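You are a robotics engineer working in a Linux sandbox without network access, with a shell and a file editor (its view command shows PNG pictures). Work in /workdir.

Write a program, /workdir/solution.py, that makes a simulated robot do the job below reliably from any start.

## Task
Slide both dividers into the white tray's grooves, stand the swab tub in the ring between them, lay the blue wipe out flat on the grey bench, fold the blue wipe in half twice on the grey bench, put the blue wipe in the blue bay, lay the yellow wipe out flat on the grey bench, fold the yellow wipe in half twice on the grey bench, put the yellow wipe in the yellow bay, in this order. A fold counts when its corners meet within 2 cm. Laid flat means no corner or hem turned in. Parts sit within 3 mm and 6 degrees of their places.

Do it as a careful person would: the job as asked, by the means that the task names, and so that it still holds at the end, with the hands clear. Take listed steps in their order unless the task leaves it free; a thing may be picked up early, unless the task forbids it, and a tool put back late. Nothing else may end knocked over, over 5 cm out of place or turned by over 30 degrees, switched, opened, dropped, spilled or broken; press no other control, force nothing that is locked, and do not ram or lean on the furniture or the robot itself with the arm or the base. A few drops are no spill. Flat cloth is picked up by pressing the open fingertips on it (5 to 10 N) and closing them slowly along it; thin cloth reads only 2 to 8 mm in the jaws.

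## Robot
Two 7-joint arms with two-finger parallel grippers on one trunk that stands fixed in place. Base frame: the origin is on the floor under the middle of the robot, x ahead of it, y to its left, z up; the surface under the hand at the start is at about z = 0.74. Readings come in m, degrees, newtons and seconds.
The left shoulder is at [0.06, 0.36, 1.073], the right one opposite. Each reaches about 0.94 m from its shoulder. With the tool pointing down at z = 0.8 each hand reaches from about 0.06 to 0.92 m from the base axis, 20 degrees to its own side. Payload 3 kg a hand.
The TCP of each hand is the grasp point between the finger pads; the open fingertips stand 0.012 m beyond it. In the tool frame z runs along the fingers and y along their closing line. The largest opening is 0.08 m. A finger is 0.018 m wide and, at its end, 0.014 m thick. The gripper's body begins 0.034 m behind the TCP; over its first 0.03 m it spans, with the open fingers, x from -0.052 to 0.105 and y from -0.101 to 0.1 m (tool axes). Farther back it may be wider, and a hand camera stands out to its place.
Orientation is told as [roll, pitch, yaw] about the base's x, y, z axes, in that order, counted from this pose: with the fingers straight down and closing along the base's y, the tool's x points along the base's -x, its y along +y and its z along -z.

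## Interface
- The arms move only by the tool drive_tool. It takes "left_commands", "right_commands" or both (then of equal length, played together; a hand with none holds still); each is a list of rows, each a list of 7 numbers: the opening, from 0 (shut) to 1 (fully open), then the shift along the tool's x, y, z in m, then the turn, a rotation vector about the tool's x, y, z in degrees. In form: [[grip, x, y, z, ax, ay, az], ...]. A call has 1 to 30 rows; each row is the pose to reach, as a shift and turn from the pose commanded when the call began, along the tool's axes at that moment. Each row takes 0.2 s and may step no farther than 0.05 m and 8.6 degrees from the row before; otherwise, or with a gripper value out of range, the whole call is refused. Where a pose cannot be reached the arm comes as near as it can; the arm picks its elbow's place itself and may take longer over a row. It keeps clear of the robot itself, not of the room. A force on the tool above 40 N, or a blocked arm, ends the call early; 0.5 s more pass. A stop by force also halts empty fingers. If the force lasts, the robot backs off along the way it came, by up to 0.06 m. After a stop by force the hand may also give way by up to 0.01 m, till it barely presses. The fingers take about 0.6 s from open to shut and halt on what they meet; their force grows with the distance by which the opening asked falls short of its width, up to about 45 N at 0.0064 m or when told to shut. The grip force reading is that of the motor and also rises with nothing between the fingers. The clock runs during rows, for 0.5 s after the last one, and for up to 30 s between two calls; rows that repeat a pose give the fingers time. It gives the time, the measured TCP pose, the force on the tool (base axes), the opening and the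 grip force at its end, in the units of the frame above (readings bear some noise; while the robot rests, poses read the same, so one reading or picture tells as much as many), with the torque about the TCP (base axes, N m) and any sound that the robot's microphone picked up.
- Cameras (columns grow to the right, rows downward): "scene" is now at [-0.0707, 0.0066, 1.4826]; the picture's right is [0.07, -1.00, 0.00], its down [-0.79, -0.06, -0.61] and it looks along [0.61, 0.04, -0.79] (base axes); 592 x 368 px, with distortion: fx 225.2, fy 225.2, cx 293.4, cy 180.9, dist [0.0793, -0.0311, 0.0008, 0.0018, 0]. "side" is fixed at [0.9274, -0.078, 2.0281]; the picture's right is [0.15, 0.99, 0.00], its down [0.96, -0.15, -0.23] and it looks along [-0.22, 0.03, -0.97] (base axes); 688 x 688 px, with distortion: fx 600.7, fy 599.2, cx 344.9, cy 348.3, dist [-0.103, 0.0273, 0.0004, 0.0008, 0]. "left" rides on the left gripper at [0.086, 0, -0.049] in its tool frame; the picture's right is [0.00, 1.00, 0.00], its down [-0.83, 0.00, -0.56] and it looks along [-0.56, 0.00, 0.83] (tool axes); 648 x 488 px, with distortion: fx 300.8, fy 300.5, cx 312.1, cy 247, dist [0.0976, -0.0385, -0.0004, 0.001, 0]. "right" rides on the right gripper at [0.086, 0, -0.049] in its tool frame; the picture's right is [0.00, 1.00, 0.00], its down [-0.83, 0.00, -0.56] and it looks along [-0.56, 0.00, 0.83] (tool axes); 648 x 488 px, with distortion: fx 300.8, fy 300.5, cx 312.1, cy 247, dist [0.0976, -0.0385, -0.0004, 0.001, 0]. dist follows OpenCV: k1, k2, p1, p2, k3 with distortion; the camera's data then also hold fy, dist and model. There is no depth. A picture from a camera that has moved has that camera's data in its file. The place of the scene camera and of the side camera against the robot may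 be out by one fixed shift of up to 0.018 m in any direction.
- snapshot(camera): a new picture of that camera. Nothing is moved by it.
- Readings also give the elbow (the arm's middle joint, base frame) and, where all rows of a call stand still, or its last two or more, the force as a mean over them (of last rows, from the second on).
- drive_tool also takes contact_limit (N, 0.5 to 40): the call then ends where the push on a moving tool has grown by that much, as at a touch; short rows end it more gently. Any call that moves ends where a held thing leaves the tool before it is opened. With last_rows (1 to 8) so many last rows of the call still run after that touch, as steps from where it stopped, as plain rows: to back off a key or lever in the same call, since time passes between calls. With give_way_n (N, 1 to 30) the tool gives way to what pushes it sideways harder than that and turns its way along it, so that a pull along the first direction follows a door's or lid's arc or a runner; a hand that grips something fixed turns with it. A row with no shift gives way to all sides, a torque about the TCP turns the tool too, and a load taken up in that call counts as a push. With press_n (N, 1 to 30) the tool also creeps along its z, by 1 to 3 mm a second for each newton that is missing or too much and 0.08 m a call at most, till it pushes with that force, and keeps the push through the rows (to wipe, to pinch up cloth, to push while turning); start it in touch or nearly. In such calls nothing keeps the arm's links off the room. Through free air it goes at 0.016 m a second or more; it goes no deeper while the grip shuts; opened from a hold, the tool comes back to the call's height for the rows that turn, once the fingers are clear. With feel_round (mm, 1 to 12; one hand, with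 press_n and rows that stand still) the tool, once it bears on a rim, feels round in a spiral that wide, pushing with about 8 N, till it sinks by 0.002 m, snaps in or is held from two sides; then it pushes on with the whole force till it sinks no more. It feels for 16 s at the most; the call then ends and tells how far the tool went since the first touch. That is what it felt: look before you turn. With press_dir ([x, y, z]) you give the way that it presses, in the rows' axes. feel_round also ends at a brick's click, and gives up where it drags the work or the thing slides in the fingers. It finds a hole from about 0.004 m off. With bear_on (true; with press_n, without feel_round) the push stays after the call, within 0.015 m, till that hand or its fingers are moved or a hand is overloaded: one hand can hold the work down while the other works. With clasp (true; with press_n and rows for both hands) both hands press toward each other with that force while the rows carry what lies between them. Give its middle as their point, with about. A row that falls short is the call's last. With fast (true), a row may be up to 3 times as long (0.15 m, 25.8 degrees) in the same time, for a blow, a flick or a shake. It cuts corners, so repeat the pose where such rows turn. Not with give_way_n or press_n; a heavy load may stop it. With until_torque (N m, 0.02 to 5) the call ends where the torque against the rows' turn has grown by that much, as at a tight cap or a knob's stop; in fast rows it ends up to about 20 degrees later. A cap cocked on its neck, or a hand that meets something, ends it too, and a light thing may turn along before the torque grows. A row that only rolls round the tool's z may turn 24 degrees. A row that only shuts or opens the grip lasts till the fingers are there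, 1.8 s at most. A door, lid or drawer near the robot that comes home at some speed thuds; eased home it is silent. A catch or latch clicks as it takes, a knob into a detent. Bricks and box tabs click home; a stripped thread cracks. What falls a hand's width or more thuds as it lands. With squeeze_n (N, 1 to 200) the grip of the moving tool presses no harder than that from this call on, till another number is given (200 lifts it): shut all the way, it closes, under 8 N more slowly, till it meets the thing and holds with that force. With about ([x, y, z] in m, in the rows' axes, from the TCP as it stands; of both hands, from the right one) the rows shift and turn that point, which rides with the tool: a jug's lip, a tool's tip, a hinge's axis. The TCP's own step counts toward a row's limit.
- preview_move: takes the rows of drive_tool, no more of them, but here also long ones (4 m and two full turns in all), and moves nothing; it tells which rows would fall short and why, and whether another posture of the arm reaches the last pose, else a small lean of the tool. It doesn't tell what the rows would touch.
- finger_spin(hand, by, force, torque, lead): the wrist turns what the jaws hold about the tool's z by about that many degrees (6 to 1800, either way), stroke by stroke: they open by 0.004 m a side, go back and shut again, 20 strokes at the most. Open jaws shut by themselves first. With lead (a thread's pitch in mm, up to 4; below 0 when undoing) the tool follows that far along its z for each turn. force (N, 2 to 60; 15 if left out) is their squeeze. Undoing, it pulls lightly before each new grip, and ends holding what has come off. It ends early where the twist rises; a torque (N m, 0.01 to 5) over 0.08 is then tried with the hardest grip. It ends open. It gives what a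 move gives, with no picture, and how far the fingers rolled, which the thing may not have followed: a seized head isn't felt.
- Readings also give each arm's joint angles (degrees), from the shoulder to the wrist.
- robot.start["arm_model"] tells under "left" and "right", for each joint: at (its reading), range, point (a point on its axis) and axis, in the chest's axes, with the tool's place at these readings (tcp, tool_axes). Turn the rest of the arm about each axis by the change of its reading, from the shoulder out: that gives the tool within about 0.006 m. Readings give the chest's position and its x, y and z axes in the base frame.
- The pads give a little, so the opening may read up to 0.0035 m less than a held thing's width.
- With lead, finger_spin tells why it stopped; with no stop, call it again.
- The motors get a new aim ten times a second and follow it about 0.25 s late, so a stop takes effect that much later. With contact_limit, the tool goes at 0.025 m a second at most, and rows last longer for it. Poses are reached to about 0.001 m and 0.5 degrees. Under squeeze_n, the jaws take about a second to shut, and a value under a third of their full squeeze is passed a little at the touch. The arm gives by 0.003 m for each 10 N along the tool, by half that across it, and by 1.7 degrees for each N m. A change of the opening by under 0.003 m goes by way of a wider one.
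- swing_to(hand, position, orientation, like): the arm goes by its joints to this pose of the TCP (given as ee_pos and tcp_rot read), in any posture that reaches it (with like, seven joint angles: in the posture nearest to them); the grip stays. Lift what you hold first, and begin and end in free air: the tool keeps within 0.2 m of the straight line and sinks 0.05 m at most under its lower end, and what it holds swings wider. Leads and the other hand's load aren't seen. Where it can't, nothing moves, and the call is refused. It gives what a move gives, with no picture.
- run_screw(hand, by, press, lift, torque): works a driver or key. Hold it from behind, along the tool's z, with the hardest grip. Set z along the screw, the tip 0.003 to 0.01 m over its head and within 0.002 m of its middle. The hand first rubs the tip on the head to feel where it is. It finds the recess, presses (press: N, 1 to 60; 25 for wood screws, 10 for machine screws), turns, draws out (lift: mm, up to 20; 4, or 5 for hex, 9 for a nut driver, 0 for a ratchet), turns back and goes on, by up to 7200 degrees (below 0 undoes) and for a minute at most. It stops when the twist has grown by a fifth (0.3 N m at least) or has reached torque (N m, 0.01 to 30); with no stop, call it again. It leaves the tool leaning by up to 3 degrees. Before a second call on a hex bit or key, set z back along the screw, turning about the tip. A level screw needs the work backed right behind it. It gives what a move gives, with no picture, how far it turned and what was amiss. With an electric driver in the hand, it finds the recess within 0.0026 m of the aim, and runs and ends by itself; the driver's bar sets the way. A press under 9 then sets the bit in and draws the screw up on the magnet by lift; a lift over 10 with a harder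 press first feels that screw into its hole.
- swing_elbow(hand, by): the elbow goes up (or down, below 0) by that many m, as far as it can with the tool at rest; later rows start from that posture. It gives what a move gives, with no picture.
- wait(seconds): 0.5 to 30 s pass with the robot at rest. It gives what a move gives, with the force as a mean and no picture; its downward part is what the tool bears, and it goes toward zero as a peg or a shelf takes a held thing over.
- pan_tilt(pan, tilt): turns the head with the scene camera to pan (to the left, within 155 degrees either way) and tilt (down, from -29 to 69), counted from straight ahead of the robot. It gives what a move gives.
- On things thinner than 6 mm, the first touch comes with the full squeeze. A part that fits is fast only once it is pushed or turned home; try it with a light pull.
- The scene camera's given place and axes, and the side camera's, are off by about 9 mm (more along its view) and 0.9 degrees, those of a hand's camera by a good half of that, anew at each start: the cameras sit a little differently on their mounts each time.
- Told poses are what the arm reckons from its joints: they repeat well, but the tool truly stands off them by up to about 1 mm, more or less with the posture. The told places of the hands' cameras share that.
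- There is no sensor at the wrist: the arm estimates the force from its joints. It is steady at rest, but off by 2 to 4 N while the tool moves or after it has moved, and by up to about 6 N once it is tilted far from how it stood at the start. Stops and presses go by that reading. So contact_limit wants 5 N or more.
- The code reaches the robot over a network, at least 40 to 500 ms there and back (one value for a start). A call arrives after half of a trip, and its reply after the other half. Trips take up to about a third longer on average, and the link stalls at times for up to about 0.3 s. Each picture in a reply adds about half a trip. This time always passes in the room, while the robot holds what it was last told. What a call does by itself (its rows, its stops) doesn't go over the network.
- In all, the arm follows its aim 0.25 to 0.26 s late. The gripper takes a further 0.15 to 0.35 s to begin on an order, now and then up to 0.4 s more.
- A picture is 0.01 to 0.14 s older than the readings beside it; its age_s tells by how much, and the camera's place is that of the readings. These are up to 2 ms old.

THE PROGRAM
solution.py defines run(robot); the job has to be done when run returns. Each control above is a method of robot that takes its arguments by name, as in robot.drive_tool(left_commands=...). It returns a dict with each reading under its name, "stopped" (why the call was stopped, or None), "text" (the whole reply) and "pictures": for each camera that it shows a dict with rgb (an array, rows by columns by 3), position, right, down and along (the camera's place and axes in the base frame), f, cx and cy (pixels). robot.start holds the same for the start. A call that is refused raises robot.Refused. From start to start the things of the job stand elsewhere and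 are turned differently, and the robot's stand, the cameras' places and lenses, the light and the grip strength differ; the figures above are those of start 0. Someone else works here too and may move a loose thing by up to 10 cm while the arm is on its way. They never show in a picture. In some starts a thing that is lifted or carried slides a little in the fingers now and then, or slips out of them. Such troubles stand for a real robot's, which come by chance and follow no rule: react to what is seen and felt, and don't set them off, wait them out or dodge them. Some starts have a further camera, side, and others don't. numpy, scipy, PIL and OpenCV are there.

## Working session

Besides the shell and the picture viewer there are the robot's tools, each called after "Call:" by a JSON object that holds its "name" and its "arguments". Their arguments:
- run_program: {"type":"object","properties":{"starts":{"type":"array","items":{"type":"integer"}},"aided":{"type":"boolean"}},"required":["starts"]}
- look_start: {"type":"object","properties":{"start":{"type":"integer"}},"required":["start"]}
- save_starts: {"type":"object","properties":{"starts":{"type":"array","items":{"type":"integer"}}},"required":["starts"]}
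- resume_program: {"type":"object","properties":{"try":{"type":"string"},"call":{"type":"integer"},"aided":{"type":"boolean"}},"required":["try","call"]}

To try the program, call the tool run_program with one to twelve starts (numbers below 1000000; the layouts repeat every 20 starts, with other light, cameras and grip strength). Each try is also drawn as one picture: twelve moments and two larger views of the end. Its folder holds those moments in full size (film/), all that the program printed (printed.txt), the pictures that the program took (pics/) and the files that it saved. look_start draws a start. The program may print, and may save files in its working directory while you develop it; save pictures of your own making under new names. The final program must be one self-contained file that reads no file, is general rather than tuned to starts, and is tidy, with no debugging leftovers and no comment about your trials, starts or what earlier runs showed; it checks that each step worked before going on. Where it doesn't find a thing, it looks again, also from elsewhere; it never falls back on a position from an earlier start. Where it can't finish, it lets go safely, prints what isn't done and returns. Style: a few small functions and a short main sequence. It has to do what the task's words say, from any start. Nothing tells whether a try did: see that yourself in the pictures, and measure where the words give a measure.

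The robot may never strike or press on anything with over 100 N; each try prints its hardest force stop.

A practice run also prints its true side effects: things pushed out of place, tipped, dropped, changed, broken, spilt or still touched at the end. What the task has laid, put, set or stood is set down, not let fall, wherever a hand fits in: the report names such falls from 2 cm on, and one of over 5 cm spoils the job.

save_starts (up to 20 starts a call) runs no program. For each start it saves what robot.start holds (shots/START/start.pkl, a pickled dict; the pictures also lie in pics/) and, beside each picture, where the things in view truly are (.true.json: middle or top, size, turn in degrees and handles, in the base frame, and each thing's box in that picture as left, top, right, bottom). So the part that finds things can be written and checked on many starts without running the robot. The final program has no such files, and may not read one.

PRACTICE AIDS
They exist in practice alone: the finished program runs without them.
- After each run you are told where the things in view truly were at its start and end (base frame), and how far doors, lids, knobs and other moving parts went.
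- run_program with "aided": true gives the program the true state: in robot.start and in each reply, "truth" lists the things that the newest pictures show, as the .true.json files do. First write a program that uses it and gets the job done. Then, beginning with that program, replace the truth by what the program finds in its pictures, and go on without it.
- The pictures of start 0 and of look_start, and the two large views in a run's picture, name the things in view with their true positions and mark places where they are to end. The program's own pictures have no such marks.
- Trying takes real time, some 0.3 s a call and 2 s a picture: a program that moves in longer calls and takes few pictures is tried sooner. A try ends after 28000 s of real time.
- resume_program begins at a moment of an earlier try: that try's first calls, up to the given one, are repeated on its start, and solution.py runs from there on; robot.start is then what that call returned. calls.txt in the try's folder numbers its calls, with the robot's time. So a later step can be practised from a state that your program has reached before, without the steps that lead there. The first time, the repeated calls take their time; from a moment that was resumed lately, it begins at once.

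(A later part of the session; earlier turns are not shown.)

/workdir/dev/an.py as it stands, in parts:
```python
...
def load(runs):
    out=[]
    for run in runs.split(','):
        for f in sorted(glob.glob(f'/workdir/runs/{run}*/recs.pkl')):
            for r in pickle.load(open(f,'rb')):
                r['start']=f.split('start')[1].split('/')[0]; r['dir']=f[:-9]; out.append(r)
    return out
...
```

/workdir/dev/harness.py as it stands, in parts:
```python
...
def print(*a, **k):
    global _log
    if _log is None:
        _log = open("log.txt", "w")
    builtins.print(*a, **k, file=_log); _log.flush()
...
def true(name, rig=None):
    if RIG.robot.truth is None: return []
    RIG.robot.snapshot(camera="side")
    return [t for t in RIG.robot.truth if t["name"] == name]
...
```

```bash
cd /workdir && cat src/c_see.py dev/harness.py dev/x_r.py dev/res.py dev/x_fix.py; cat dev/an.py dev/pics.py
```

```text
# ---------------------------------------------------------------- seeing a wipe

WIPE = 0.245        # side of a wipe
CELL = 0.001        # grain of the map of the bench


class Shape:
    """The silhouette of a wipe on the bench, around a place, as far as the views show it."""

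    def __init__(self, views, colour, around, hidden=None, z=BENCH + 0.003, reach=0.26):
        self.origin = at_height(np.asarray(around) - reach, z)
        cells = self.points(np.moveaxis(np.indices([int(2 * reach / CELL)] * 2)[::-1], 0, -1))
        cover, self.seen = np.ones(cells.shape[:2], np.float32), np.zeros(cells.shape[:2], bool)
        for view in views:
            pixels = np.float32(view.pixels(cells))
            free = ((pixels > 2) & (pixels < np.array(view.rgb.shape[1::-1]) * [1, 0.65] - 3)).all(2)
            coloured = cv2.remap(view.cover(colour), pixels, None, cv2.INTER_LINEAR)
            cover[free] = np.minimum(cover, coloured)[free]
            self.seen |= free
        if hidden:
            self.seen &= ~hidden(cells)
        _, labels, stats, _ = cv2.connectedComponentsWithStats(np.uint8(cover * self.seen > 0.5))
        sizes = np.r_[0, stats[1:, cv2.CC_STAT_AREA]]
        if sizes.max() < 300:
            raise Failed(f"the {colour} wipe is not where it was")
        rim = outline(labels == sizes.argmax())
        self.mask = cv2.fillPoly(np.zeros(labels.shape, np.uint8), [np.int32(rim)], 1)
        self.share = self.mask.sum() * (CELL / WIPE) ** 2
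        self.middle = self.points(np.argwhere(self.mask).mean(0)[::-1])
        rim = gaussian_filter1d(rim[::-1], 1.2, axis=0, mode="wrap")
        run = np.r_[0, np.cumsum(gap(rim, np.roll(rim, -1, 0)))]
        rim = np.transpose([np.interp(np.arange(run[-1]), run, np.r_[c, c[0]]) for c in rim.T])
        inner = cv2.erode(np.uint8(self.seen), np.ones((7, 7)), borderValue=0)
        self.real = inner[tuple(np.int32(rim.round()).T[::-1])] > 0
        self.rim = self.points(rim)

    def points(self, cells):
        return self.origin + CELL * np.insert(np.asarray(cells, float), 2, 0, axis=-1)

    def inside(self, near, depth=0.04):
        """The place nearest to a point that lies so deep within the silhouette, or as deep as any."""
        deep = CELL * cv2.distanceTransform(self.mask, cv2.DIST_L2, 5)
        places = self.points(np.argwhere(deep >= min(depth, deep.max()))[:, ::-1])
        return places[gap(places, near).argmin()]

    def quad(self):
        """The corners, anticlockwise, of the four straight sides that fit the outline best."""
        rim = self.rim[self.real, :2]
        turn = cv2.minAreaRect(np.float32(rim))[2]
        outward = np.array([way(turn + 90 * k)[:2] for k in range(4)])
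        reach = rim @ outward.T
        nearest = (reach - np.percentile(reach, 95, axis=0)).argmax(1)
        lines = []
        for k in range(4):
            side = rim[nearest == k] if (nearest == k).sum() > 5 else rim
            u, v, x, y = cv2.fitLine(np.float32(side / CELL), cv2.DIST_HUBER, 0, 0.01, 0.001)[:, 0]
            lines.append([v, -u, (u * y - v * x) * CELL])
        meets = np.cross(lines, np.roll(lines, -1, 0))
        return np.c_[meets[:, :2] / (meets[:, 2:] + 1e-9), np.full(4, BENCH)]

    def lack(self):
        """The heading of the side on which the outline falls shortest of the whole square that fits it best."""
        rim, fits = self.rim[::3], []
        for turn in range(360):
            axes = np.array([way(turn), way(turn + 90)])
            across = rim @ axes.T
            middle = across.min(0) + WIPE / 2
            depth = WIPE / 2 - np.abs(across - middle).max(1)
            fits.append((np.abs(np.minimum(depth - 0.002, 0.01)).sum(), turn, middle @ axes))
        _, turn, middle = min(fits)
        side = box((1,), np.linspace(-1, 1, 13), (0,)) * WIPE / 2
        return max(turn + np.arange(0, 360, 90), key=lambda out: gap(placed(frame(middle, out), side)[:, None], rim).min(1).sum())


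# ================= development harness =================
import builtins, time, pickle, traceback
_log = None
def print(*a, **k):
    global _log
    if _log is None:
        _log = open("log.txt", "w")
    builtins.print(*a, **k, file=_log); _log.flush()
np.set_printoptions(precision=4, suppress=True, linewidth=200)
VIEWS = []
class Spy:
    def __init__(self, robot):
        self._r = robot; self.start = robot.start; self.Refused = robot.Refused; self.n = 0; self.truth = robot.start.get("truth"); self.last = robot.start
        self.elbow = [0, 0]
    def __getattr__(self, name):
        f = getattr(self._r, name)
        def call(**kw):
            r = f(**kw); self.n += 1
            if r.get("truth") is not None and name == "snapshot": self.truth = r["truth"]
            if name == "snapshot":
                p = dict(r["pictures"][kw["camera"]]); p.pop("rgb")
                VIEWS.append(dict(n=self.n, cam=kw["camera"], pic=p, truth=r.get("truth"), fix=RIG.fix.get(kw["camera"]) if RIG else None, state={k: v for k, v in self.last.items() if k[:5] in ("left_", "right")}))
                print(f"[{self.n}] snap {kw['camera']} #{len(VIEWS)-1}")
            elif "clock" in r and "left_ee_pos" in r:
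                self.last = r
                self.elbow = [max(self.elbow[0], r["left_elbow"][1]), min(self.elbow[1], r["right_elbow"][1])]
                hs = [h for h in HANDS if h + "_commands" in kw or kw.get("hand") == h]
                o = {k: v for k, v in kw.items() if "commands" not in k}
                extra = [l for l in r["text"].split("\n") if not l.startswith(("left_", "right_", "clock", "chest", "head", "left joints", "right joints", "stops so far", "hardest press"))]
                print(f"[{self.n}] t{r['clock']} {name if name != 'drive_tool' else ''}{o or ''}", *[f"{h[0]}:{r[h+'_ee_pos']}{r[h+'_tcp_rot']} F{r[h+'_force']} w{r[h+'_gripper_width']} ey{r[h+'_elbow'][1]:.2f} j{[int(j) for j in r[h+'_joint angles']]}".replace(", ", ",") for h in hs], *[" !! " + e[:150] for e in extra])
            else:
                print(f"[{self.n}] {name}", r["text"][:300])
            return r
        return call
RIG = None
def true(name, rig=None):
    if RIG.robot.truth is None: return []
    RIG.robot.snapshot(camera="side")
    return [t for t in RIG.robot.truth if t["name"] == name]
def note(*a):
    print(*a); builtins.print(*a)
def run(robot):
    global RIG
    t = time.time()
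    spy = Spy(robot)
    RIG = Rig(spy)
    try:
        experiment(RIG)
    except Exception:
        print(traceback.format_exc()); note(traceback.format_exc()[-150:])
    pickle.dump(VIEWS, open("views.pkl", "wb"))
    note("real", round(time.time() - t), "elbows", spy.elbow)

LAYOUTS = np.array([[0.5614, 0.2642, 0.9982], [0.5837, 0.2151, 0.989], [0.4935, 0.2104, 1.0358], [0.5667, 0.2768, 1.0218], [0.5899, 0.2548, 1.057], [0.4728, 0.2177, 1.0291], [0.6048, 0.2848, 1.0611], [0.5467, 0.231, 1.0385], [0.6288, 0.2162, 1.0805], [0.6068, 0.3269, 1.0164], [0.5048, 0.2366, 1.064], [0.5453, 0.2087, 1.0472], [0.5826, 0.2271, 1.0307], [0.6056, 0.2264, 1.017], [0.4628, 0.2471, 1.0186], [0.4563, 0.256, 1.0283], [0.515, 0.2658, 1.0849], [0.5355, 0.2281, 0.9809], [0.5842, 0.266, 1.003], [0.5577, 0.2604, 1.0648]])
def layout(rig):
    return int(np.argmin(np.linalg.norm(LAYOUTS - rig.robot.start["left_ee_pos"], axis=1)))
def corners_of(colour, tag=""):
    t = true(colour + " wipe")
    if not t: return None, None
    t = t[0]
    C = np.array(t["own_corners"])
    note(tag, "d01,12,23,30,02,13", [int(round(1000 * np.linalg.norm(C[i] - C[j]))) for i, j in ((0, 1), (1, 2), (2, 3), (3, 0), (0, 2), (1, 3))], t["lies_open"], t["top_z"])
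    print(t)
    return C, np.array(t["centre"])

V = dict(colour="blue")
EVENTS = open("events.txt", "w") if False else None
def ev(*a):
    global EVENTS
    if EVENTS is None: EVENTS = open("events.txt", "w")
    s = " ".join(str(np.round(1000 * x, 1).tolist()).replace(" ", "") if isinstance(x, np.ndarray) else str(x) for x in a)
    print("EV", s); builtins.print(s, file=EVENTS); EVENTS.flush()
def mm(x):
    return str(np.round(1000 * np.array(x)).astype(int).tolist()).replace(" ", "")
def cloth():
    t = [t for t in (RIG.robot.truth or []) if t["name"] == V["colour"] + " wipe"]
    return t[0] if t else None
def stack(t, turn=0):
    C = np.array(t["own_corners"])[V.get("order", [0, 1, 2, 3])]
    R = placed(frame([0, 0, 0], -turn), C - C[3])[:3]
    return f"d{mm(R[:, 0])} e{mm(R[:, 1])} z{mm(R[:, 2])} top {t['top_z']} WORST {mm(max(np.linalg.norm(C[i] - C[j]) for i, j in combinations(range(4), 2)))}"
def mark(tag, *a):
    rig = RIG
    if tag == "survey":
        t = cloth(); s = [f"  see#{len(VIEWS)-1} t{rig.state['clock']:.0f} share {a[0].share:.2f}"]
        if t:
            C = np.array(t["own_corners"]); s += ["true", t["lies_open"], mm([np.linalg.norm(C[i] - C[j]) for i, j in ((0, 1), (1, 2), (2, 3), (3, 0), (0, 2), (1, 3))]), t["top_z"]]
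        return ev(*s)
    if tag == "bay":
        t = true(V["colour"] + " wipe")
        if not t: return ev(tag, *a)
        C = np.array(t[0]["own_corners"])
        return ev("BAY", *a[1:], stack(t[0], a[0]))
    if tag in ("pre", "held", "folded"):
        t = true(V["colour"] + " wipe")
        if not t: return ev(" ", tag)
        C = np.array(t[0]["own_corners"])
        if tag == "pre":
            n, mid, d, e = a[0], a[1], way(a[2]), way(a[2] + 90)
            V["n"] = n
            far = [i for i in range(4) if (C[i] - mid) @ d > 0]
            if len(far) != 2: V["pairs"] = []; return ev("odd")
            V["pairs"] = [(i, [j for j in ((i + 1) % 4, (i - 1) % 4) if j not in far][0]) for i in far]
            V["pairs"].sort(key=(lambda p: p[0] not in V.get("top", ())) if n == 2 else (lambda p: -C[p[0]] @ e))
            if n == 1: V["top"] = far
            else: (ot, ob), (it, ib) = V["pairs"]; V["order"] = [ot, it, ib, ob]
            V["line"] = [f"F{n} pre", mm([((C[i] + C[j] - 2 * mid) @ d, (C[i] - C[j]) @ e) for i, j in V["pairs"]])]
        elif tag == "held":
            if V["n"] == 2: ev("   held", *a, stack(t[0]))
        elif V["n"] == 2: ev(*V["line"], stack(t[0]))
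        elif V["pairs"]: ev(*V["line"], "fold", mm([(C[i] - C[j])[:2] for i, j in V["pairs"]]), "WORST", mm(max(np.linalg.norm(C[i] - C[j]) for i, j in V["pairs"])))
        return
    ev(tag, *a)

def both_calibrated(rig, parts=False):
    tray = find_tray(rig)
    if parts:
        try:
            insert_divider(rig, tray, GROOVES[0], 2)
            insert_divider(rig, tray, GROOVES[1], 1)
            stand_tub(rig, tray)
        except Failed as e:
            note("RIGID", e); release(rig)
    rig.travel("right", tool([0.6, -0.4, 0.92]))
    approach(rig, {"right": ASIDE["right"]}, OPEN, 0.066)
    over = placed(tray, [-0.04, 0.15, 0.2])
    calibrate(rig, "left", tray, [tool(over, -20), tool(over, -85, -10), tool(over, -150)], 0.0005)
    return tray

RECS = []
def begin(kind, **par):
    RECS.append(dict(kind=kind, par=par, t=RIG.state["clock"], colour=V["colour"], cycle=V.get("cycle")))
    return par
def rec(tag, shape=None, look=(), **kw):
    if not RECS: return
    for hand in look:
        if V.get("pics", 1): RIG.look(hand)
    if shape is None:
        t = true(V["colour"] + " wipe"); t = t[0] if t else None
    else:
        t = cloth(); kw.update(quad=shape.quad(), rim=np.float32(shape.rim[:, :2]), share=shape.share)
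    if t: kw.update(C=np.array(t["own_corners"]), top=t["top_z"], open=t["lies_open"])
    RECS[-1][tag] = dict(kw, n=RIG.robot.n, poses={h: RIG.pose(h) for h in HANDS})
    RECS[-1]["order"] = V.get("order"); RECS[-1]["pairs"] = V.get("pairs")
    pickle.dump(RECS, open("recs.pkl", "wb"))
    return kw.get("C")
def worst(C):
    return max(np.linalg.norm(C[i] - C[j]) for i, j in combinations(range(4), 2))
def pair_up(C, mid, facing, n):
    d, e = way(facing), way(facing + 90)
    far = [i for i in range(4) if (C[i] - mid) @ d > 0]
    if len(far) != 2 or (far[0] - far[1]) % 2 == 0: V["pairs"] = None; return
    V["pairs"] = [(i, [j for j in ((i + 1) % 4, (i - 1) % 4) if j not in far][0]) for i in far]
    V["pairs"].sort(key=(lambda p: p[0] not in V.get("top", ())) if n == 2 else (lambda p: -C[p[0]] @ e))
    if n == 1: V["top"] = far
    else: (ot, ob), (it, ib) = V["pairs"]; V["order"] = [ot, it, ib, ob]

def experiment(rig):
    global RNG
    RNG = np.random.default_rng(1)
    tray = resumed(rig)
    V.update(colour="yellow", cycle=0)
    shape = survey(rig, "yellow", tray, WORK)
    for step, kw in trial(rig, tray):
        shape = step(rig, "yellow", tray, shape, **kw) or survey(rig, "yellow", tray, WORK)
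import pickle,sys
V=pickle.load(open(f'/workdir/runs/{sys.argv[1]}/views.pkl','rb'))
F={c:[v['fix'].tolist() for v in V if v['cam']==c][-1] for c in ('left','right')}
open('/workdir/dev/x_fix.py','w').write(f"\ndef resumed(rig):\n    rig.fix.update({{k: np.array(v) for k, v in {F}.items()}})\n    return frame([0.64, -0.298, 0.744])\n")

def resumed(rig):
    rig.fix.update({k: np.array(v) for k, v in {'left': [0.0025575021077924873, -0.0047162304381401675, -0.007708553159795381, -0.0012602764108355924, -0.010215137121558285, -0.003323332013422639], 'right': [0.0008599604380644597, -0.00011616022957418559, 0.006251319772056553, -0.0013084917579954838, 0.009787770815679414, -0.0018695117089746578]}.items()})
    return frame([0.64, -0.298, 0.744])
import pickle,sys,glob,numpy as np
from itertools import combinations
def mm(x): return str(np.round(1000*np.array(x)).astype(int).tolist()).replace(' ','')
def way(a): return np.array([np.cos(np.radians(a)),np.sin(np.radians(a)),0])
def worst(C): return max(np.linalg.norm(C[i]-C[j]) for i,j in combinations(range(4),2))
def load(runs):
    out=[]
    for run in runs.split(','):
        for f in sorted(glob.glob(f'/workdir/runs/{run}*/recs.pkl')):
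            for r in pickle.load(open(f,'rb')):
                r['start']=f.split('start')[1].split('/')[0]; r['dir']=f[:-9]; out.append(r)
    return out
def axes(s):
    q=s['quad']; q=np.roll(q,-np.linalg.norm(q-np.median(s['C'],0),axis=1).argmin(),0)
    e=q[2]-q[3]; e/=np.linalg.norm(e); return np.array([np.cross(e,[0,0,1]),e,[0,0,1]]),q
def rel(r,tag,A=None):
    s=r[tag]; C=s['C'][r['order']]
    if A is None: A=axes(s)[0] if 'quad' in s else np.eye(3)
    return (C-C[3])[:3]@A.T
def stack(r,tag,A=None):
    if tag not in r or 'C' not in r[tag] or not r['order']: return '-'
    R=rel(r,tag,A); s=r[tag]
    t=f"d{mm(R[:,0])} e{mm(R[:,1])} z{mm(R[:,2])} W{mm(worst(s['C']))}"
    if tag=='post':
        t+=f" top{mm(s['top']-.74)}"
        if 'quad' in s: q=axes(s)[1]; t+=" "+mm(np.linalg.norm(q-np.roll(q,-1,0),axis=1))
    return t
def w(r): return '/'.join(','.join('%.1f'%(1000*x) for x in r[t]['widths']) for t in('shut','held') if t in r and 'widths' in r[t])
def pre(r):
    s=r['pre'];C=s['C']; d,e=way(s['facing']),way(s['facing']+90)
    return mm([((C[i]+C[j]-2*s['mid'])@d,(C[i]-C[j])@e) for i,j in r['pairs']]) if r['pairs'] else '?'
def prs(r,t):
    return mm([(r[t]['C'][i]-r[t]['C'][j])[:2] for i,j in r['pairs']])+' W'+mm(max(np.linalg.norm(r[t]['C'][i]-r[t]['C'][j]) for i,j in r['pairs'])) if t in r and r['pairs'] else '-'
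def par(r): return ' '.join(f"{k}={v*1000:g}" if isinstance(v,float) and abs(v)<.5 else f"{k}={v}" for k,v in r['par'].items())
if __name__=='__main__':
    R=load(sys.argv[1])
    for kind in sys.argv[2:]:
        print('==',kind)
        for r in sorted([r for r in R if r['kind']==kind and 'pre' in r],key=lambda r:[str(v) for v in r['par'].values()]):
            h=f"{r['start']}.{r['cycle']} {par(r)} w{w(r)}"
            if kind=='F1': print(h,'pre',pre(r),*(['open',prs(r,'open')] if 'open' in r else []),'->',prs(r,'post'),'top'+mm(r['post']['top']-.74) if 'post' in r else '')
            elif kind[:2]=='F2': print(h,'pre',pre(r),*(['open',stack(r,'open')] if 'open' in r else []),'->',stack(r,'post'))
            else: print(h,stack(r,'pre'),'->',stack(r,'post'))
import sys,glob,cv2,os,numpy as np
sys.path.insert(0,'/workdir/dev')
from an import *
from sheet import sheet
def shot(r,tag,cam):
    n=r[tag]['n']; fs=[f for f in sorted(glob.glob(r['dir']+f'/pics/*_{cam}.png'),key=lambda f:int(os.path.basename(f).split('_')[0]))]
    V=[v for v in pickle.load(open(r['dir']+'/views.pkl','rb')) if v['cam']==cam]
    fs=fs[-len(V):]
    k=[i for i,v in enumerate(V) if v['n']<=n][-1]
    im=cv2.imread(fs[k])
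    if 'quad' in r[tag]:
        p=V[k]['pic']; c=r[tag]['quad'].mean(0)-p['position']; z=c@p['along']
        u,v=int(p['cx']+p['f']*(c@p['right'])/z),int(p['cy']+p['f']*(c@p['down'])/z)
        h=int(p['f']*np.linalg.norm(r[tag]['quad']-r[tag]['quad'].mean(0),axis=1).max()/z*1.25)
        im=im[max(v-h,0):v+h,max(u-h*4//3,0):u+h*4//3]
    else: im=im[218:,140:500]
    im=cv2.resize(im,(400,300),interpolation=cv2.INTER_CUBIC)
    im=np.uint8(np.clip(im*(200/np.percentile(im,99)),0,255))
    cv2.putText(im,f"{r['start']}.{r['cycle']} {r['kind']} {tag} {cam}",(4,16),0,0.55,(255,255,255),1)
    return im
if __name__=='__main__':
    R=load(sys.argv[1]); kind=sys.argv[2]; tags=[t.split(':') for t in sys.argv[3].split(',')]; who=sys.argv[6:]
    ims=[shot(r,t,c) for r in R if r['kind']==kind and (not who or r['start'] in who or f"{r['start']}.{r['cycle']}" in who) and all(t in r for t,c in tags) for t,c in tags]
    sheet(ims,cols=int(sys.argv[4]),w=int(sys.argv[5]))
```

```bash
cd /workdir && grep -n "^def " src_v2/d_cloth.py; sed -n '/^def take_by_spine/,$p' src_v2/d_cloth.py; ls src_v2 src_v1
```

```text
12:def raised(poses, height):
17:def abreast(middle, half, facing, height=0.0, lean=0.0, toe=(90, 90)):
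23:def carry(rig, *stations, step=0.025):
36:def approach(rig, poses, opening, height=0.055):
49:def press(rig, poses, force):
58:def bear_down(rig, forces):
62:def lift_off(rig, hands, height=0.05):
66:def survey(rig, colour, tray, place):
88:def drag(rig, grab, yaw, opening, *path):
98:def slide(rig, grab, goal, turn):
105:def pull(rig, corner, outward, *path):
114:def on_work_place(point):
120:def pinch(rig, poses, force=8.0):
131:def let_go(rig, hands, opening):
138:def hem_to_take(corners, least):
150:def spread(rig, left, right):
180:def sides_of(quad):
184:def lies_flat(shape):
192:def trail(rig, shape, outward):
202:def comb_flat(rig, colour, tray, place):
222:def fetch(rig, shape, corner):
228:def lay_flat(rig, colour, tray, place):
262:def square_up(rig, colour, tray, shape):
272:def midlines(quad):
279:def take_up(rig, poses, opening, least, toward=(0, 0, 0), force=8):
296:def lay_down(rig, poses, length):
309:def fold_once(rig, colour, tray, shape):
323:def fold_again(rig, colour, tray, shape):
337:def take_by_spine(rig, colour, tray, shape, hand, depth, off):
352:def lay_again(rig, colour, tray, shape, depth, off):
359:def put_in_bay(rig, colour, tray, shape, depth, off):
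def take_by_spine(rig, colour, tray, shape, hand, depth, off):
    for attempt in range(4):
        (right, left), (near, far) = midlines(shape.quad())
        facing = heading(far - near)
        mark("SPINE", hand, depth, off, "size", mm([gap(near, far), gap(left, right)]), mm(sides_of(shape.quad())))  # DEV
        if hand == "right":
            approach(rig, {"left": ASIDE["left"]}, OPEN, 0.1)
        poses = {hand: tool(near + (depth - 0.03) * way(facing) + off * way(facing - 90), facing - 90 * SIDE[hand])}
        if take_up(rig, poses, 0.06, 0.0027, 0.015 * way(facing)):
            carry(rig, raised({hand: shifted(poses[hand], 0.08 * way(facing))}, 0.1), step=0.018)
            return
        shape, depth = survey(rig, colour, tray, WORK), depth + 0.008
    raise Failed(f"the {colour} wipe could not be pinched up")


def lay_again(rig, colour, tray, shape, depth, off):
    take_by_spine(rig, colour, tray, shape, "left", depth, off)
    lay_down(rig, {"left": tool(WORK - [0.055, off, 0], -90)}, 0.11)
    mark("bay", 0, "relaid")  # DEV
    return survey(rig, colour, tray, WORK)


def put_in_bay(rig, colour, tray, shape, depth, off):
    """Takes the folded wipe by its spine and trails it over the tray's wall into its bay."""
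    take_by_spine(rig, colour, tray, shape, "right", depth, off)
    bay = tray @ frame([0, BAY[colour], TOUCH - FLOOR], 90 + 90 * np.sign(BAY[colour]))

    def station(behind, height, aside=-off):
        return {"right": bay @ tool([behind, aside, height], 90)}

    if BAY[colour] < 0:
        carry(rig, station(0, 0.23, 0.22))
        rig.state = rig.robot.swing_elbow(hand="right", by=0.1)
        carry(rig, station(0.12, 0.21))
    carry(rig, station(0.15, 0.14))
    mark("bay", rig.state["right_tcp_rot"][2] - 90, "held", rig.width("right"))  # DEV
    carry(rig, station(0.07, 0.105), station(-0.02, 0.06), station(-0.06, 0.038), station(-0.045, 0.01), step=0.012)
    let_go(rig, ["right"], 0.025)
    lift_off(rig, ["right"], 0.12)
    mark("bay", rig.state["right_tcp_rot"][2] - 90, "FINAL")  # DEV
src_v1:
a_core.py
b_parts.py
c_see.py
d_cloth.py

src_v2:
a_core.py
b_parts.py
c_see.py
d_cloth.py
```

```bash
cd /workdir && python3 -c "
import pickle
s=pickle.load(open('shots/0/start.pkl','rb'))
import json
m=s['arm_model']
print(type(m), m.keys() if hasattr(m,'keys') else '')
for k,v in m['right'].items():
    if isinstance(v,list):
        print(k)
        for j in v: print('  ',j)
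    else: print(k,v)
"; python3 dev/an.py 034 F2 | cut -c1-220; sed -n '/^\[72\]/,/^\[96\]/p' runs/034_start64/log.txt | cut -c1-330
```

```text
<class 'dict'> dict_keys(['left', 'right'])
at
   8.09
   0.15
   6.68
   127.75
   -0.03
   52.11
   14.77
range
   [-164.0, 164.0]
   [-99.0, 99.0]
   [-164.0, 164.0]
   [6.0, 174.0]
   [-164.0, 164.0]
   [-33.0, 179.0]
   [-209.0, 119.0]
point
   [0.06, -0.36, 0.0]
   [0.06, -0.36, 0.0]
   [0.0608, -0.3599, 0.316]
   [0.1406, -0.3388, 0.3158]
   [0.4826, -0.2486, 0.145]
   [0.4826, -0.2486, 0.145]
   [0.5676, -0.2262, 0.0379]
axis
   [0.0, 0.0, 1.0]
   [-0.1407, 0.99, 0.0]
   [0.0027, 0.0004, 1.0]
   [-0.255, 0.9669, 0.0003]
   [0.7629, 0.2014, -0.6144]
   [-0.2553, 0.9669, -0.0001]
   [-0.0003, -0.0001, -1.0]
slides
   False
   False
   False
   False
   False
   False
   False
tcp
   0.5676
   -0.2262
   -0.0621
tool_axes
   [-1.0, -0.0003, 0.0003]
   [-0.0003, 1.0, -0.0001]
   [-0.0003, -0.0001, -1.0]
== F2
63.1 op=66 force=10 end=16 w3.4,4.1/3.4,4.1 pre [[-6,-1],[4,1]] open d[0,15,8] e[-6,6,6] z[12,0,0] W23 -> d[0,15,8] e[-6,7,7] z[11,0,0] W22 top22 [130,125,123,131]
68.1 op=66 force=10 end=16 w6.3,5.0/3.6,4.6 pre [[6,-1],[7,0]] open d[14,18,12] e[-3,1,1] z[10,1,0] W18 -> d[14,18,12] e[-3,1,1] z[10,1,0] W18 top19 [122,126,125,125]
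64.0 op=66 force=10 end=30 w3.9,3.9/3.9,3.9 pre [[4,-3],[0,-3]] open d[17,18,17] e[-4,-2,4] z[2,1,0] W18 -> d[17,18,17] e[-3,-1,5] z[2,1,0] W18 top20 [125,126,125,126]
74.1 op=66 force=10 end=30 w3.9,9.2/3.7,8.7 pre [[-4,-2],[7,-1]] open d[4,16,10] e[-1,5,8] z[3,1,0] W17 -> d[4,16,10] e[-1,6,9] z[4,1,0] W17 top23 [126,126,125,135]
60.0 op=66 force=6 end=16 w4.2,4.8/4.2,4.8 pre [[7,0],[1,-1]] open d[17,18,15] e[3,6,2] z[2,0,0] W19 -> d[17,18,15] e[3,6,2] z[2,0,0] W19 top21 [126,124,122,124]
67.0 op=66 force=6 end=16 w3.5,4.3/3.5,4.3 pre [[8,0],[3,1]] open d[18,19,15] e[-2,1,4] z[2,1,0] W19 -> d[17,19,15] e[-1,1,4] z[2,1,0] W19 top24 [125,124,126,123]
69.0 op=66 force=6 end=16 w3.7,5.4/3.7,4.4 pre [[6,-3],[-3,-2]] open d[18,18,17] e[-4,-1,4] z[3,2,0] W19 -> d[17,18,17] e[-4,-1,4] z[3,2,1] W18 top17 [126,126,125,125]
63.0 op=66 force=6 end=30 w3.7,3.7/3.7,3.7 pre [[2,-3],[-3,-2]] open d[14,16,23] e[-4,-2,9] z[1,0,2] W25 -> d[14,16,23] e[-4,-2,9] z[1,0,2] W25 top19 [129,126,123,124]
64.1 op=66 force=6 end=30 w3.6,6.6/3.6,4.5 pre [[-2,-1],[7,0]] open d[8,15,7] e[-7,-1,13] z[11,0,0] W23 -> d[9,15,7] e[-7,-1,12] z[11,0,0] W22 top32 [131,128,122,119]
72.0 op=74 force=10 end=30 w3.6,8.7/3.6,8.1 pre [[3,-3],[-3,-2]] open d[-2,-2,8] e[-16,-14,1] z[1,0,2] W20 -> d[-3,-4,8] e[-16,-14,-1] z[1,0,2] W19 top18 [136,125,122,125]
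62.0 op=74 force=6 end=16 w5.3,7.0/5.0,7.0 pre [[-4,0],[5,-1]] open d[-2,14,9] e[-1,7,4] z[5,5,2] W18 -> d[-3,13,9] e[-1,7,4] z[5,5,2] W18 top22 [124,122,123,133]
65.0 op=74 force=6 end=16 w4.0,6.9/3.8,6.3 pre [[1,-5],[-1,-3]] open d[1,12,11] e[-13,-1,3] z[1,3,2] W19 -> d[0,12,11] e[-13,-2,2] z[1,3,2] W19 top19 [137,123,123,134]
66.1 op=74 force=6 end=16 w3.5,6.4/3.5,5.8 pre [[2,0],[7,3]] open d[28,38,31] e[1,9,5] z[0,1,2] W39 -> d[27,38,31] e[-1,8,4] z[0,2,2] W39 top21 [124,118,125,130]
61.0 op=74 force=6 end=30 w7.1,6.8/7.0,6.8 pre [[11,0],[4,-1]] open d[24,26,22] e[-1,2,6] z[2,1,0] W26 -> d[24,26,23] e[1,3,7] z[2,1,0] W26 top19 [124,128,124,132]
66.0 op=74 force=6 end=30 w3.8,4.2/3.8,4.2 pre [[3,-4],[0,-2]] open d[10,8,7] e[-5,-2,0] z[4,3,1] W12 -> d[8,9,8] e[-4,-2,0] z[4,3,1] W10 top14 [125,125,124,126]
[72] snap left #18
EV   see#18 t139 share 0.51 true 0.5 [5,244,2,248,248,244] 0.754
[73] t142.2  l:[0.391,0.0951,0.8098][-0.2,-8.7,-85.1] F[-1.0,0.9,0.2] w0.066 ey0.35 j[-16,20,43,152,-36,10,-23] r:[0.4076,-0.0766,0.8084][0.2,-8.7,94.8] F[-1.8,-2.2,1.2] w0.0663 ey-0.34 j[-10,22,40,147,-28,13,-39]
[74] t143.3  l:[0.396,0.0549,0.8089][0.1,-9.0,-85.0] F[-1.1,1.4,-0.1] w0.066 ey0.33 j[-8,23,40,147,-37,12,-18] r:[0.4038,-0.0378,0.8098][-0.3,-9.3,94.5] F[-1.2,-1.6,-0.1] w0.0663 ey-0.32 j[-3,24,38,144,-29,13,-34]
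[75] t144.3  l:[0.396,0.0549,0.7721][0.0,-9.1,-85.5] F[-1.5,1.6,0.5] w0.066 ey0.31 j[2,28,28,144,-45,7,-13] r:[0.4025,-0.0361,0.7718][0.2,-8.8,95.0] F[-2.2,-2.7,0.2] w0.0663 ey-0.30 j[4,29,29,141,-35,10,-30]
[76] t145.8  l:[0.3961,0.055,0.7551][0.1,-9.1,-85.0] F[0.6,1.0,8.1] w0.066 ey0.30 j[6,30,23,142,-48,5,-10] r:[0.4042,-0.0365,0.7552][0.0,-8.8,95.0] F[0.4,-1.3,8.3] w0.0663 ey-0.29 j[7,31,25,140,-37,8,-28]
[77] t146.8  l:[0.3961,0.0549,0.7551][0.1,-9.1,-85.0] F[-0.8,1.5,8.2] w0.066 ey0.30 j[6,30,23,142,-48,5,-10] r:[0.4043,-0.0365,0.7552][0.0,-8.8,95.0] F[0.2,-0.9,7.3] w0.0663 ey-0.29 j[7,31,25,140,-37,8,-28]
[78] t154.1  l:[0.3963,0.0548,0.7551][0.3,-9.2,-84.9] F[-0.3,2.0,7.5] w0.0039 ey0.30 j[7,30,22,142,-48,5,-10] r:[0.4042,-0.0367,0.7553][-0.4,-9.1,95.1] F[-1.1,-0.9,8.5] w0.0039 ey-0.29 j[8,31,24,140,-37,7,-28]
[79] t155.0  l:[0.3963,0.0548,0.7551][0.3,-9.2,-84.9] F[-0.4,2.1,7.5] w0.0039 ey0.30 j[7,30,22,142,-48,5,-10] r:[0.4042,-0.0367,0.7553][-0.4,-9.1,95.1] F[-1.2,-0.9,8.8] w0.0039 ey-0.29 j[8,31,24,140,-37,7,-28]
[80] snap left #19
[81] snap right #20
[82] snap side #21
[83] t157.6  l:[0.3948,0.0547,0.7903][-0.4,-8.7,-85.3] F[0.1,-2.1,-1.6] w0.0039 ey0.32 j[-3,25,34,145,-40,10,-16] r:[0.4023,-0.0372,0.7905][0.3,-9.1,94.5] F[-2.6,1.4,1.1] w0.0039 ey-0.31 j[0,26,34,143,-32,12,-32]
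[84] t160.4  l:[0.54,0.0565,0.8949][0.2,-8.9,-89.8] F[-1.0,0.2,0.2] w0.0039 ey0.38 j[-24,28,54,126,-26,35,-41] r:[0.5405,-0.0359,0.8949][0.0,-9.1,90.3] F[-3.3,0.1,0.6] w0.0039 ey-0.35 j[-14,26,47,124,-19,34,-45]
[85] snap side #22
[86] t162.7  l:[0.5396,0.0559,0.8785][35.0,-7.6,-95.4] F[-2.7,0.6,0.8] w0.0039 ey0.31 j[9,19,17,128,-107,10,35] r:[0.5405,-0.036,0.8788][-35.0,-7.2,95.1] F[-2.0,1.3,0.2] w0.0039 ey-0.28 j[23,20,4,126,-101,9,33]
[87] snap side #23
[88] t166.5  l:[0.3712,0.0558,0.7834][25.6,-8.0,-93.9] F[-2.2,1.1,1.2] w0.0039 ey0.29 j[11,22,26,143,-122,18,61] r:[0.3704,-0.0354,0.7826][-25.5,-8.1,93.5] F[-0.9,-1.0,-0.3] w0.0036 ey-0.26 j[25,22,15,140,-119,15,63]
[89] t168.2  l:[0.3711,0.0558,0.7835][25.6,-8.0,-93.9] F[-1.2,0.6,1.5] w0.0348 ey0.29 j[11,22,26,143,-122,18,61] r:[0.3704,-0.0352,0.7827][-25.5,-8.2,93.6] F[-1.4,-1.2,-0.4] w0.0348 ey-0.26 j[25,22,15,140,-119,15,63]
[90] snap side #24
[91] t171.8  l:[0.3496,0.056,0.814][-0.1,-9.1,-90.1] F[-1.2,1.7,-1.5] w0.0348 ey0.35 j[-16,21,49,152,-46,11,-14] r:[0.3497,-0.0366,0.8135][-0.2,-8.9,90.2] F[-1.3,-0.7,-0.3] w0.0348 ey-0.33 j[-7,21,44,150,-41,11,-15]
[92] t173.1  l:[0.4001,0.1064,0.8139][-0.2,-9.3,-90.1] F[-1.4,1.6,-0.6] w0.0348 ey0.38 j[-27,23,51,151,-44,14,-26] r:[0.3999,-0.0858,0.814][0.3,-9.0,89.8] F[-2.5,-1.4,-0.5] w0.0348 ey-0.36 j[-19,22,47,149,-38,13,-27]
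[93] t176.2  r:[0.4604,-0.3603,0.8207][0.3,0.0,10.0] F[-1.6,-0.8,-0.5] w0.0348 ey-0.40 j[-33,9,29,155,-16,16,1]
[94] t179.3  l:[0.4348,-0.0266,1.0737][0.4,20.2,-45.3] F[-0.9,2.0,1.5] w0.0798 ey0.31 j[-6,19,59,101,-14,89,11]
[95] snap left #25
EV   see#25 t179 share 0.27 true 0.27 [17,18,2,6,8,18] 0.76
[96] t181.9  r:[0.4069,-0.1119,0.8014][-0.1,-0.1,1.9] F[-1.4,-0.7,0.8] w0.0657 ey-0.32 j[1,17,28,149,-28,17,54]  !! right hand out of reach, approached as far as the arm can: row 7 (row 7: the arm would meet the other arm; short by 0.011 m and 0.0 degrees)
```

```bash
cd /workdir && python3 dev/an.py 033,034 F1 | grep '\.0 ' | cut -c1-200; python3 - <<'E'
import json
for t in json.load(open('/workdir/shots/0/pics/000_scene.true.json')) if True else []:
    print(t)
E
```

```text
61.0 op=28 tilt=0 w2.0,2.0/2.0,2.0 pre [[3,4],[2,3]] open [[4,2],[3,5]] W6 -> [[-2,2],[0,6]] W6 top14
61.1 op=28 tilt=0 w2.0,2.0/2.0,2.0 pre [[1,-6],[4,-8]] open [[119,-16],[153,-13]] W154 -> [[119,-16],[153,-13]] W154 top19
63.1 op=28 tilt=0 w2.0,2.0/2.0,2.0 pre [[-1,-2],[-1,-4]] open [[7,-7],[5,-3]] W11 -> [[4,-8],[1,-3]] W11 top12
66.0 op=28 tilt=0 w2.2,1.9/2.2,1.9 pre [[0,4],[0,0]] open [[6,1],[3,2]] W6 -> [[4,1],[0,3]] W4 top13
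67.0 op=28 tilt=0 w2.0,2.0/2.0,2.0 pre [[1,2],[2,0]] open [[5,2],[4,4]] W6 -> [[2,1],[2,4]] W5 top13
72.0 op=28 tilt=0 w2.2,2.2/2.2,2.2 pre [[0,0],[-4,1]] open [[4,1],[5,5]] W7 -> [[2,1],[2,5]] W6 top15
61.0 op=28 smooth=1 iron=0 w2.0,2.0/2.0,2.0 pre [[1,3],[-2,0]] -> [[5,3],[6,5]] W8 top17
65.0 op=28 smooth=1 iron=0 w2.1,2.1/2.1,2.1 pre [[-5,0],[-7,0]] -> [[6,-1],[3,4]] W6 top12
66.0 op=28 smooth=1 iron=0 w2.2,1.9/2.2,1.9 pre [[-3,5],[-3,2]] -> [[6,2],[3,3]] W6 top16
67.0 op=28 smooth=1 iron=0 w2.2,2.0/2.2,2.0 pre [[-2,3],[-1,0]] -> [[4,2],[6,4]] W7 top17
71.0 op=28 smooth=1 iron=0 w2.1,2.1/2.1,2.1 pre [[2,6],[-3,1]] -> [[11,-1],[5,4]] W11 top20
64.0 op=28 tilt=15 w2.1,2.1/2.1,2.1 pre [[2,-1],[-4,0]] open [[2,0],[2,3]] W4 -> [[2,0],[2,3]] W4 top15
74.1 op=28 tilt=15 w2.2,2.0/2.2,2.0 pre [[-2,4],[0,-12]] open [[3,-6],[2,-5]] W7 -> [[3,-6],[2,-5]] W7 top15
60.0 op=34 tilt=0 w3.8,2.6/2.2,2.6 pre [[0,1],[-5,0]] open [[3,1],[4,5]] W7 -> [[2,1],[2,5]] W6 top11
62.0 op=34 tilt=0 w2.2,2.2/2.2,2.2 pre [[2,-9],[3,-1]] open [[3,-6],[5,-1]] W11 -> [[0,-6],[2,-1]] W10 top11
65.0 op=34 tilt=0 w2.3,2.1/2.3,2.1 pre [[-1,0],[-4,-1]] open [[6,-1],[5,2]] W6 -> [[3,-1],[2,2]] W4 top13
68.1 op=34 tilt=0 w2.3,2.0/2.3,2.0 pre [[5,-2],[5,-1]] open [[4,-2],[4,1]] W9 -> [[1,-2],[1,1]] W8 top12
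69.0 op=34 tilt=0 w2.0,2.0/2.0,2.0 pre [[0,2],[0,2]] open [[5,3],[3,6]] W7 -> [[2,2],[1,6]] W7 top12
63.0 op=34 tilt=15 w2.0,2.0/2.0,2.0 pre [[-2,1],[-6,-1]] open [[-1,1],[0,4]] W4 -> [[-1,1],[0,4]] W4 top12
67.2 op=34 tilt=15 w2.0,2.0/2.0,2.0 pre [[2,12],[-6,9]] open [[3,9],[-4,10]] W16 -> [[3,9],[-4,10]] W16 top17
68.0 op=34 tilt=15 w2.3,2.3/2.3,2.3 pre [[4,3],[6,-2]] open [[0,9],[16,12]] W20 -> [[0,9],[16,12]] W20 top15
74.0 op=34 tilt=15 w0.0,0.0 pre [[2,6],[-2,1]] -> - 
64.0 op=40 smooth=0 iron=0 w2.4,2.4/2.4,2.4 pre [[-1,0],[-6,1]] -> [[3,1],[2,6]] W7 top16
68.0 op=40 smooth=0 iron=0 w2.6,2.3/2.6,2.3 pre [[2,3],[-4,-3]] -> [[5,1],[3,3]] W5 top14
63.0 op=40 smooth=0 iron=3 w2.4,2.0/2.4,2.0 pre [[-5,0],[-9,0]] open [[4,1],[6,6]] W9 -> [[1,1],[2,5]] W6 top13
69.0 op=40 smooth=1 iron=0 w2.0,2.0/2.0,2.0 pre [[-3,2],[-6,4]] -> [[5,2],[3,6]] W7 top17
70.0 op=40 smooth=1 iron=0 w2.2,2.4/2.2,2.4 pre [[1,2],[-1,1]] -> [[5,1],[5,4]] W7 top17
60.0 op=40 smooth=1 iron=3 w2.2,2.2/2.2,2.2 pre [[-4,3],[-7,1]] open [[3,2],[3,5]] W6 -> [[1,2],[1,5]] W6 top12
62.0 op=40 smooth=1 iron=3 w2.5,2.2/2.2,2.2 pre [[-2,-7],[3,1]] open [[-17,-2],[1,4]] W17 -> [[-16,-5],[1,4]] W17 top17
time_s
things
```

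```bash
cd /workdir && python3 - <<'E'
import json,glob,numpy as np
for t in json.load(open('/workdir/shots/0/pics/000_scene.true.json'))['things']:
    print(str(t)[:260])
for s in range(20):
    T={}
    for f in glob.glob(f'/workdir/shots/{s}/pics/*.true.json'):
        for t in json.load(open(f))['things']: T.setdefault(t['name'],[]).append(t)
    tr=[v for k,v in T.items() if 'tray' in k][0][0]
    c=np.array(tr['centre'][:2])
    print(s,c,tr.get('turn_deg',tr.get('turn')),{k:np.round(np.array(v[0]['centre'][:2])-c,3).tolist() for k,v in T.items() if 'centre' in v[0] and 'tray' not in k and 'bay' not in k})
E
```

```text
{'name': 'red divider', 'centre': [0.792, -0.352, 0.774], 'size': [0.17, 0.012, 0.057], 'yaw': -83.0, 'tilt': 0, 'foot_top_z': [0.746, 0.803], 'box': [363, 128, 402, 139]}
{'name': 'red divider', 'centre': [0.836, -0.346, 0.774], 'size': [0.17, 0.012, 0.057], 'yaw': -83.0, 'tilt': 0, 'foot_top_z': [0.746, 0.803], 'box': [361, 122, 400, 133]}
{'name': 'swab tub', 'centre': [0.794, -0.056, 0.785], 'size': [0.042, 0.042, 0.09], 'yaw': -125.0, 'tilt': 0, 'foot_top_z': [0.74, 0.83], 'box': [314, 118, 325, 139]}
{'name': 'blue wipe', 'centre': [0.674, 0.419, 0.758], 'corners': [[0.772, 0.398, 0.748], [0.759, 0.481, 0.745], [0.61, 0.477, 0.741], [0.664, 0.314, 0.741]], 'top_z': 0.801, 'own_corners': [[0.61, 0.477, 0.741], [0.615, 0.39, 0.741], [0.664, 0.314, 0.741], [0
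{'name': 'grey bench', 'top': [0.62, 0.052, 0.74], 'size': [1.18, 0.79], 'yaw': -90.0}
{'name': 'blue bay', 'top': [0.64, -0.187, 0.744], 'size': [0.17, 0.158], 'yaw': 180.0}
{'name': 'yellow wipe', 'centre': [0.702, 0.123, 0.755], 'corners': [[0.791, 0.093, 0.749], [0.65, 0.233, 0.741], [0.598, 0.182, 0.75], [0.632, 0.016, 0.745]], 'top_z': 0.786, 'own_corners': [[0.743, 0.062, 0.741], [0.78, 0.173, 0.764], [0.65, 0.233, 0.741], [
{'name': 'yellow bay', 'top': [0.64, -0.409, 0.744], 'size': [0.17, 0.158], 'yaw': 180.0}
{'name': 'white tray', 'centre': [0.64, -0.298, 0.762], 'size': [0.18, 0.39, 0.045], 'yaw': 180.0, 'tilt': 0, 'foot_top_z': [0.74, 0.785], 'box': [329, 138, 431, 180]}
{'name': 'black slotted rest', 'centre': [0.814, -0.349, 0.75], 'size': [0.09, 0.088, 0.02], 'yaw': -83.0, 'tilt': 0, 'foot_top_z': [0.74, 0.76], 'box': [370, 131, 393, 142]}
0 [ 0.64  -0.298] None {'red divider': [0.152, -0.054], 'swab tub': [0.154, 0.242], 'blue wipe': [0.034, 0.717], 'yellow wipe': [0.062, 0.421], 'black slotted rest': [0.174, -0.051]}
1 [ 0.64  -0.298] None {'red divider': [0.203, 0.067], 'swab tub': [0.139, 0.243], 'blue wipe': [0.037, 0.699], 'yellow wipe': [0.113, 0.384], 'black slotted rest': [0.223, 0.059]}
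2 [ 0.64  -0.298] None {'red divider': [0.147, 0.033], 'swab tub': [0.217, 0.259], 'blue wipe': [-0.024, 0.689], 'yellow wipe': [0.131, 0.375], 'black slotted rest': [0.169, 0.039]}
3 [ 0.64  -0.298] None {'red divider': [0.155, -0.014], 'swab tub': [0.148, 0.132], 'blue wipe': [0.053, 0.691], 'yellow wipe': [0.083, 0.398], 'black slotted rest': [0.177, -0.016]}
4 [ 0.64  -0.298] None {'red divider': [0.199, 0.025], 'swab tub': [0.133, 0.283], 'blue wipe': [0.001, 0.696], 'yellow wipe': [0.061, 0.415], 'black slotted rest': [0.221, 0.026]}
5 [ 0.64  -0.298] None {'red divider': [0.138, -0.008], 'swab tub': [0.229, 0.259], 'blue wipe': [-0.006, 0.722], 'yellow wipe': [0.076, 0.397], 'black slotted rest': [0.159, -0.005]}
6 [ 0.64  -0.298] None {'red divider': [0.153, -0.018], 'swab tub': [0.228, 0.194], 'blue wipe': [0.046, 0.708], 'yellow wipe': [0.15, 0.391], 'black slotted rest': [0.173, -0.027]}
7 [ 0.64  -0.298] None {'red divider': [0.165, -0.01], 'swab tub': [0.193, 0.293], 'blue wipe': [0.024, 0.704], 'yellow wipe': [0.095, 0.408], 'black slotted rest': [0.186, -0.018]}
8 [ 0.64  -0.298] None {'red divider': [0.151, 0.045], 'swab tub': [0.125, 0.312], 'blue wipe': [-0.004, 0.679], 'yellow wipe': [0.089, 0.416], 'black slotted rest': [0.173, 0.046]}
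9 [ 0.64  -0.298] None {'red divider': [0.172, 0.069], 'swab tub': [0.112, 0.249], 'blue wipe': [0.084, 0.69], 'yellow wipe': [0.1, 0.411], 'black slotted rest': [0.193, 0.063]}
10 [ 0.64  -0.298] None {'red divider': [0.136, 0.047], 'swab tub': [0.134, 0.275], 'blue wipe': [0.041, 0.695], 'yellow wipe': [0.184, 0.411], 'black slotted rest': [0.158, 0.048]}
11 [ 0.64  -0.298] None {'red divider': [0.137, 0.059], 'swab tub': [0.04, 0.28], 'blue wipe': [0.018, 0.732], 'yellow wipe': [0.178, 0.444], 'black slotted rest': [0.159, 0.055]}
12 [ 0.64  -0.298] None {'red divider': [0.16, -0.037], 'swab tub': [0.25, 0.196], 'blue wipe': [-0.011, 0.713], 'yellow wipe': [0.082, 0.373], 'black slotted rest': [0.182, -0.037]}
13 [ 0.64  -0.348] None {'red divider': [0.166, -0.025], 'swab tub': [0.076, 0.259], 'blue wipe': [0.077, 0.66], 'yellow wipe': [0.081, 0.374], 'black slotted rest': [0.185, -0.035]}
14 [ 0.64  -0.298] None {'red divider': [0.202, 0.06], 'swab tub': [0.093, 0.265], 'blue wipe': [0.016, 0.693], 'yellow wipe': [0.12, 0.384], 'black slotted rest': [0.224, 0.062]}
15 [ 0.64  -0.298] None {'red divider': [0.196, 0.055], 'swab tub': [0.102, 0.282], 'blue wipe': [0.064, 0.683], 'yellow wipe': [0.087, 0.397], 'black slotted rest': [0.218, 0.056]}
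16 [ 0.64  -0.298] None {'red divider': [0.156, -0.003], 'swab tub': [0.215, 0.25], 'blue wipe': [0.046, 0.694], 'yellow wipe': [0.092, 0.404]}
17 [ 0.64  -0.298] None {'red divider': [0.216, -0.027], 'swab tub': [0.153, 0.173], 'blue wipe': [0.012, 0.688], 'yellow wipe': [0.08, 0.418], 'black slotted rest': [0.233, -0.014]}
18 [ 0.64  -0.298] None {'red divider': [0.155, 0.079], 'swab tub': [0.128, 0.265], 'blue wipe': [-0.047, 0.69], 'yellow wipe': [0.084, 0.402]}
19 [ 0.64  -0.298] None {'red divider': [0.216, -0.004], 'swab tub': [0.138, 0.222], 'blue wipe': [0.086, 0.685], 'yellow wipe': [0.099, 0.422], 'black slotted rest': [0.238, -0.005]}
```

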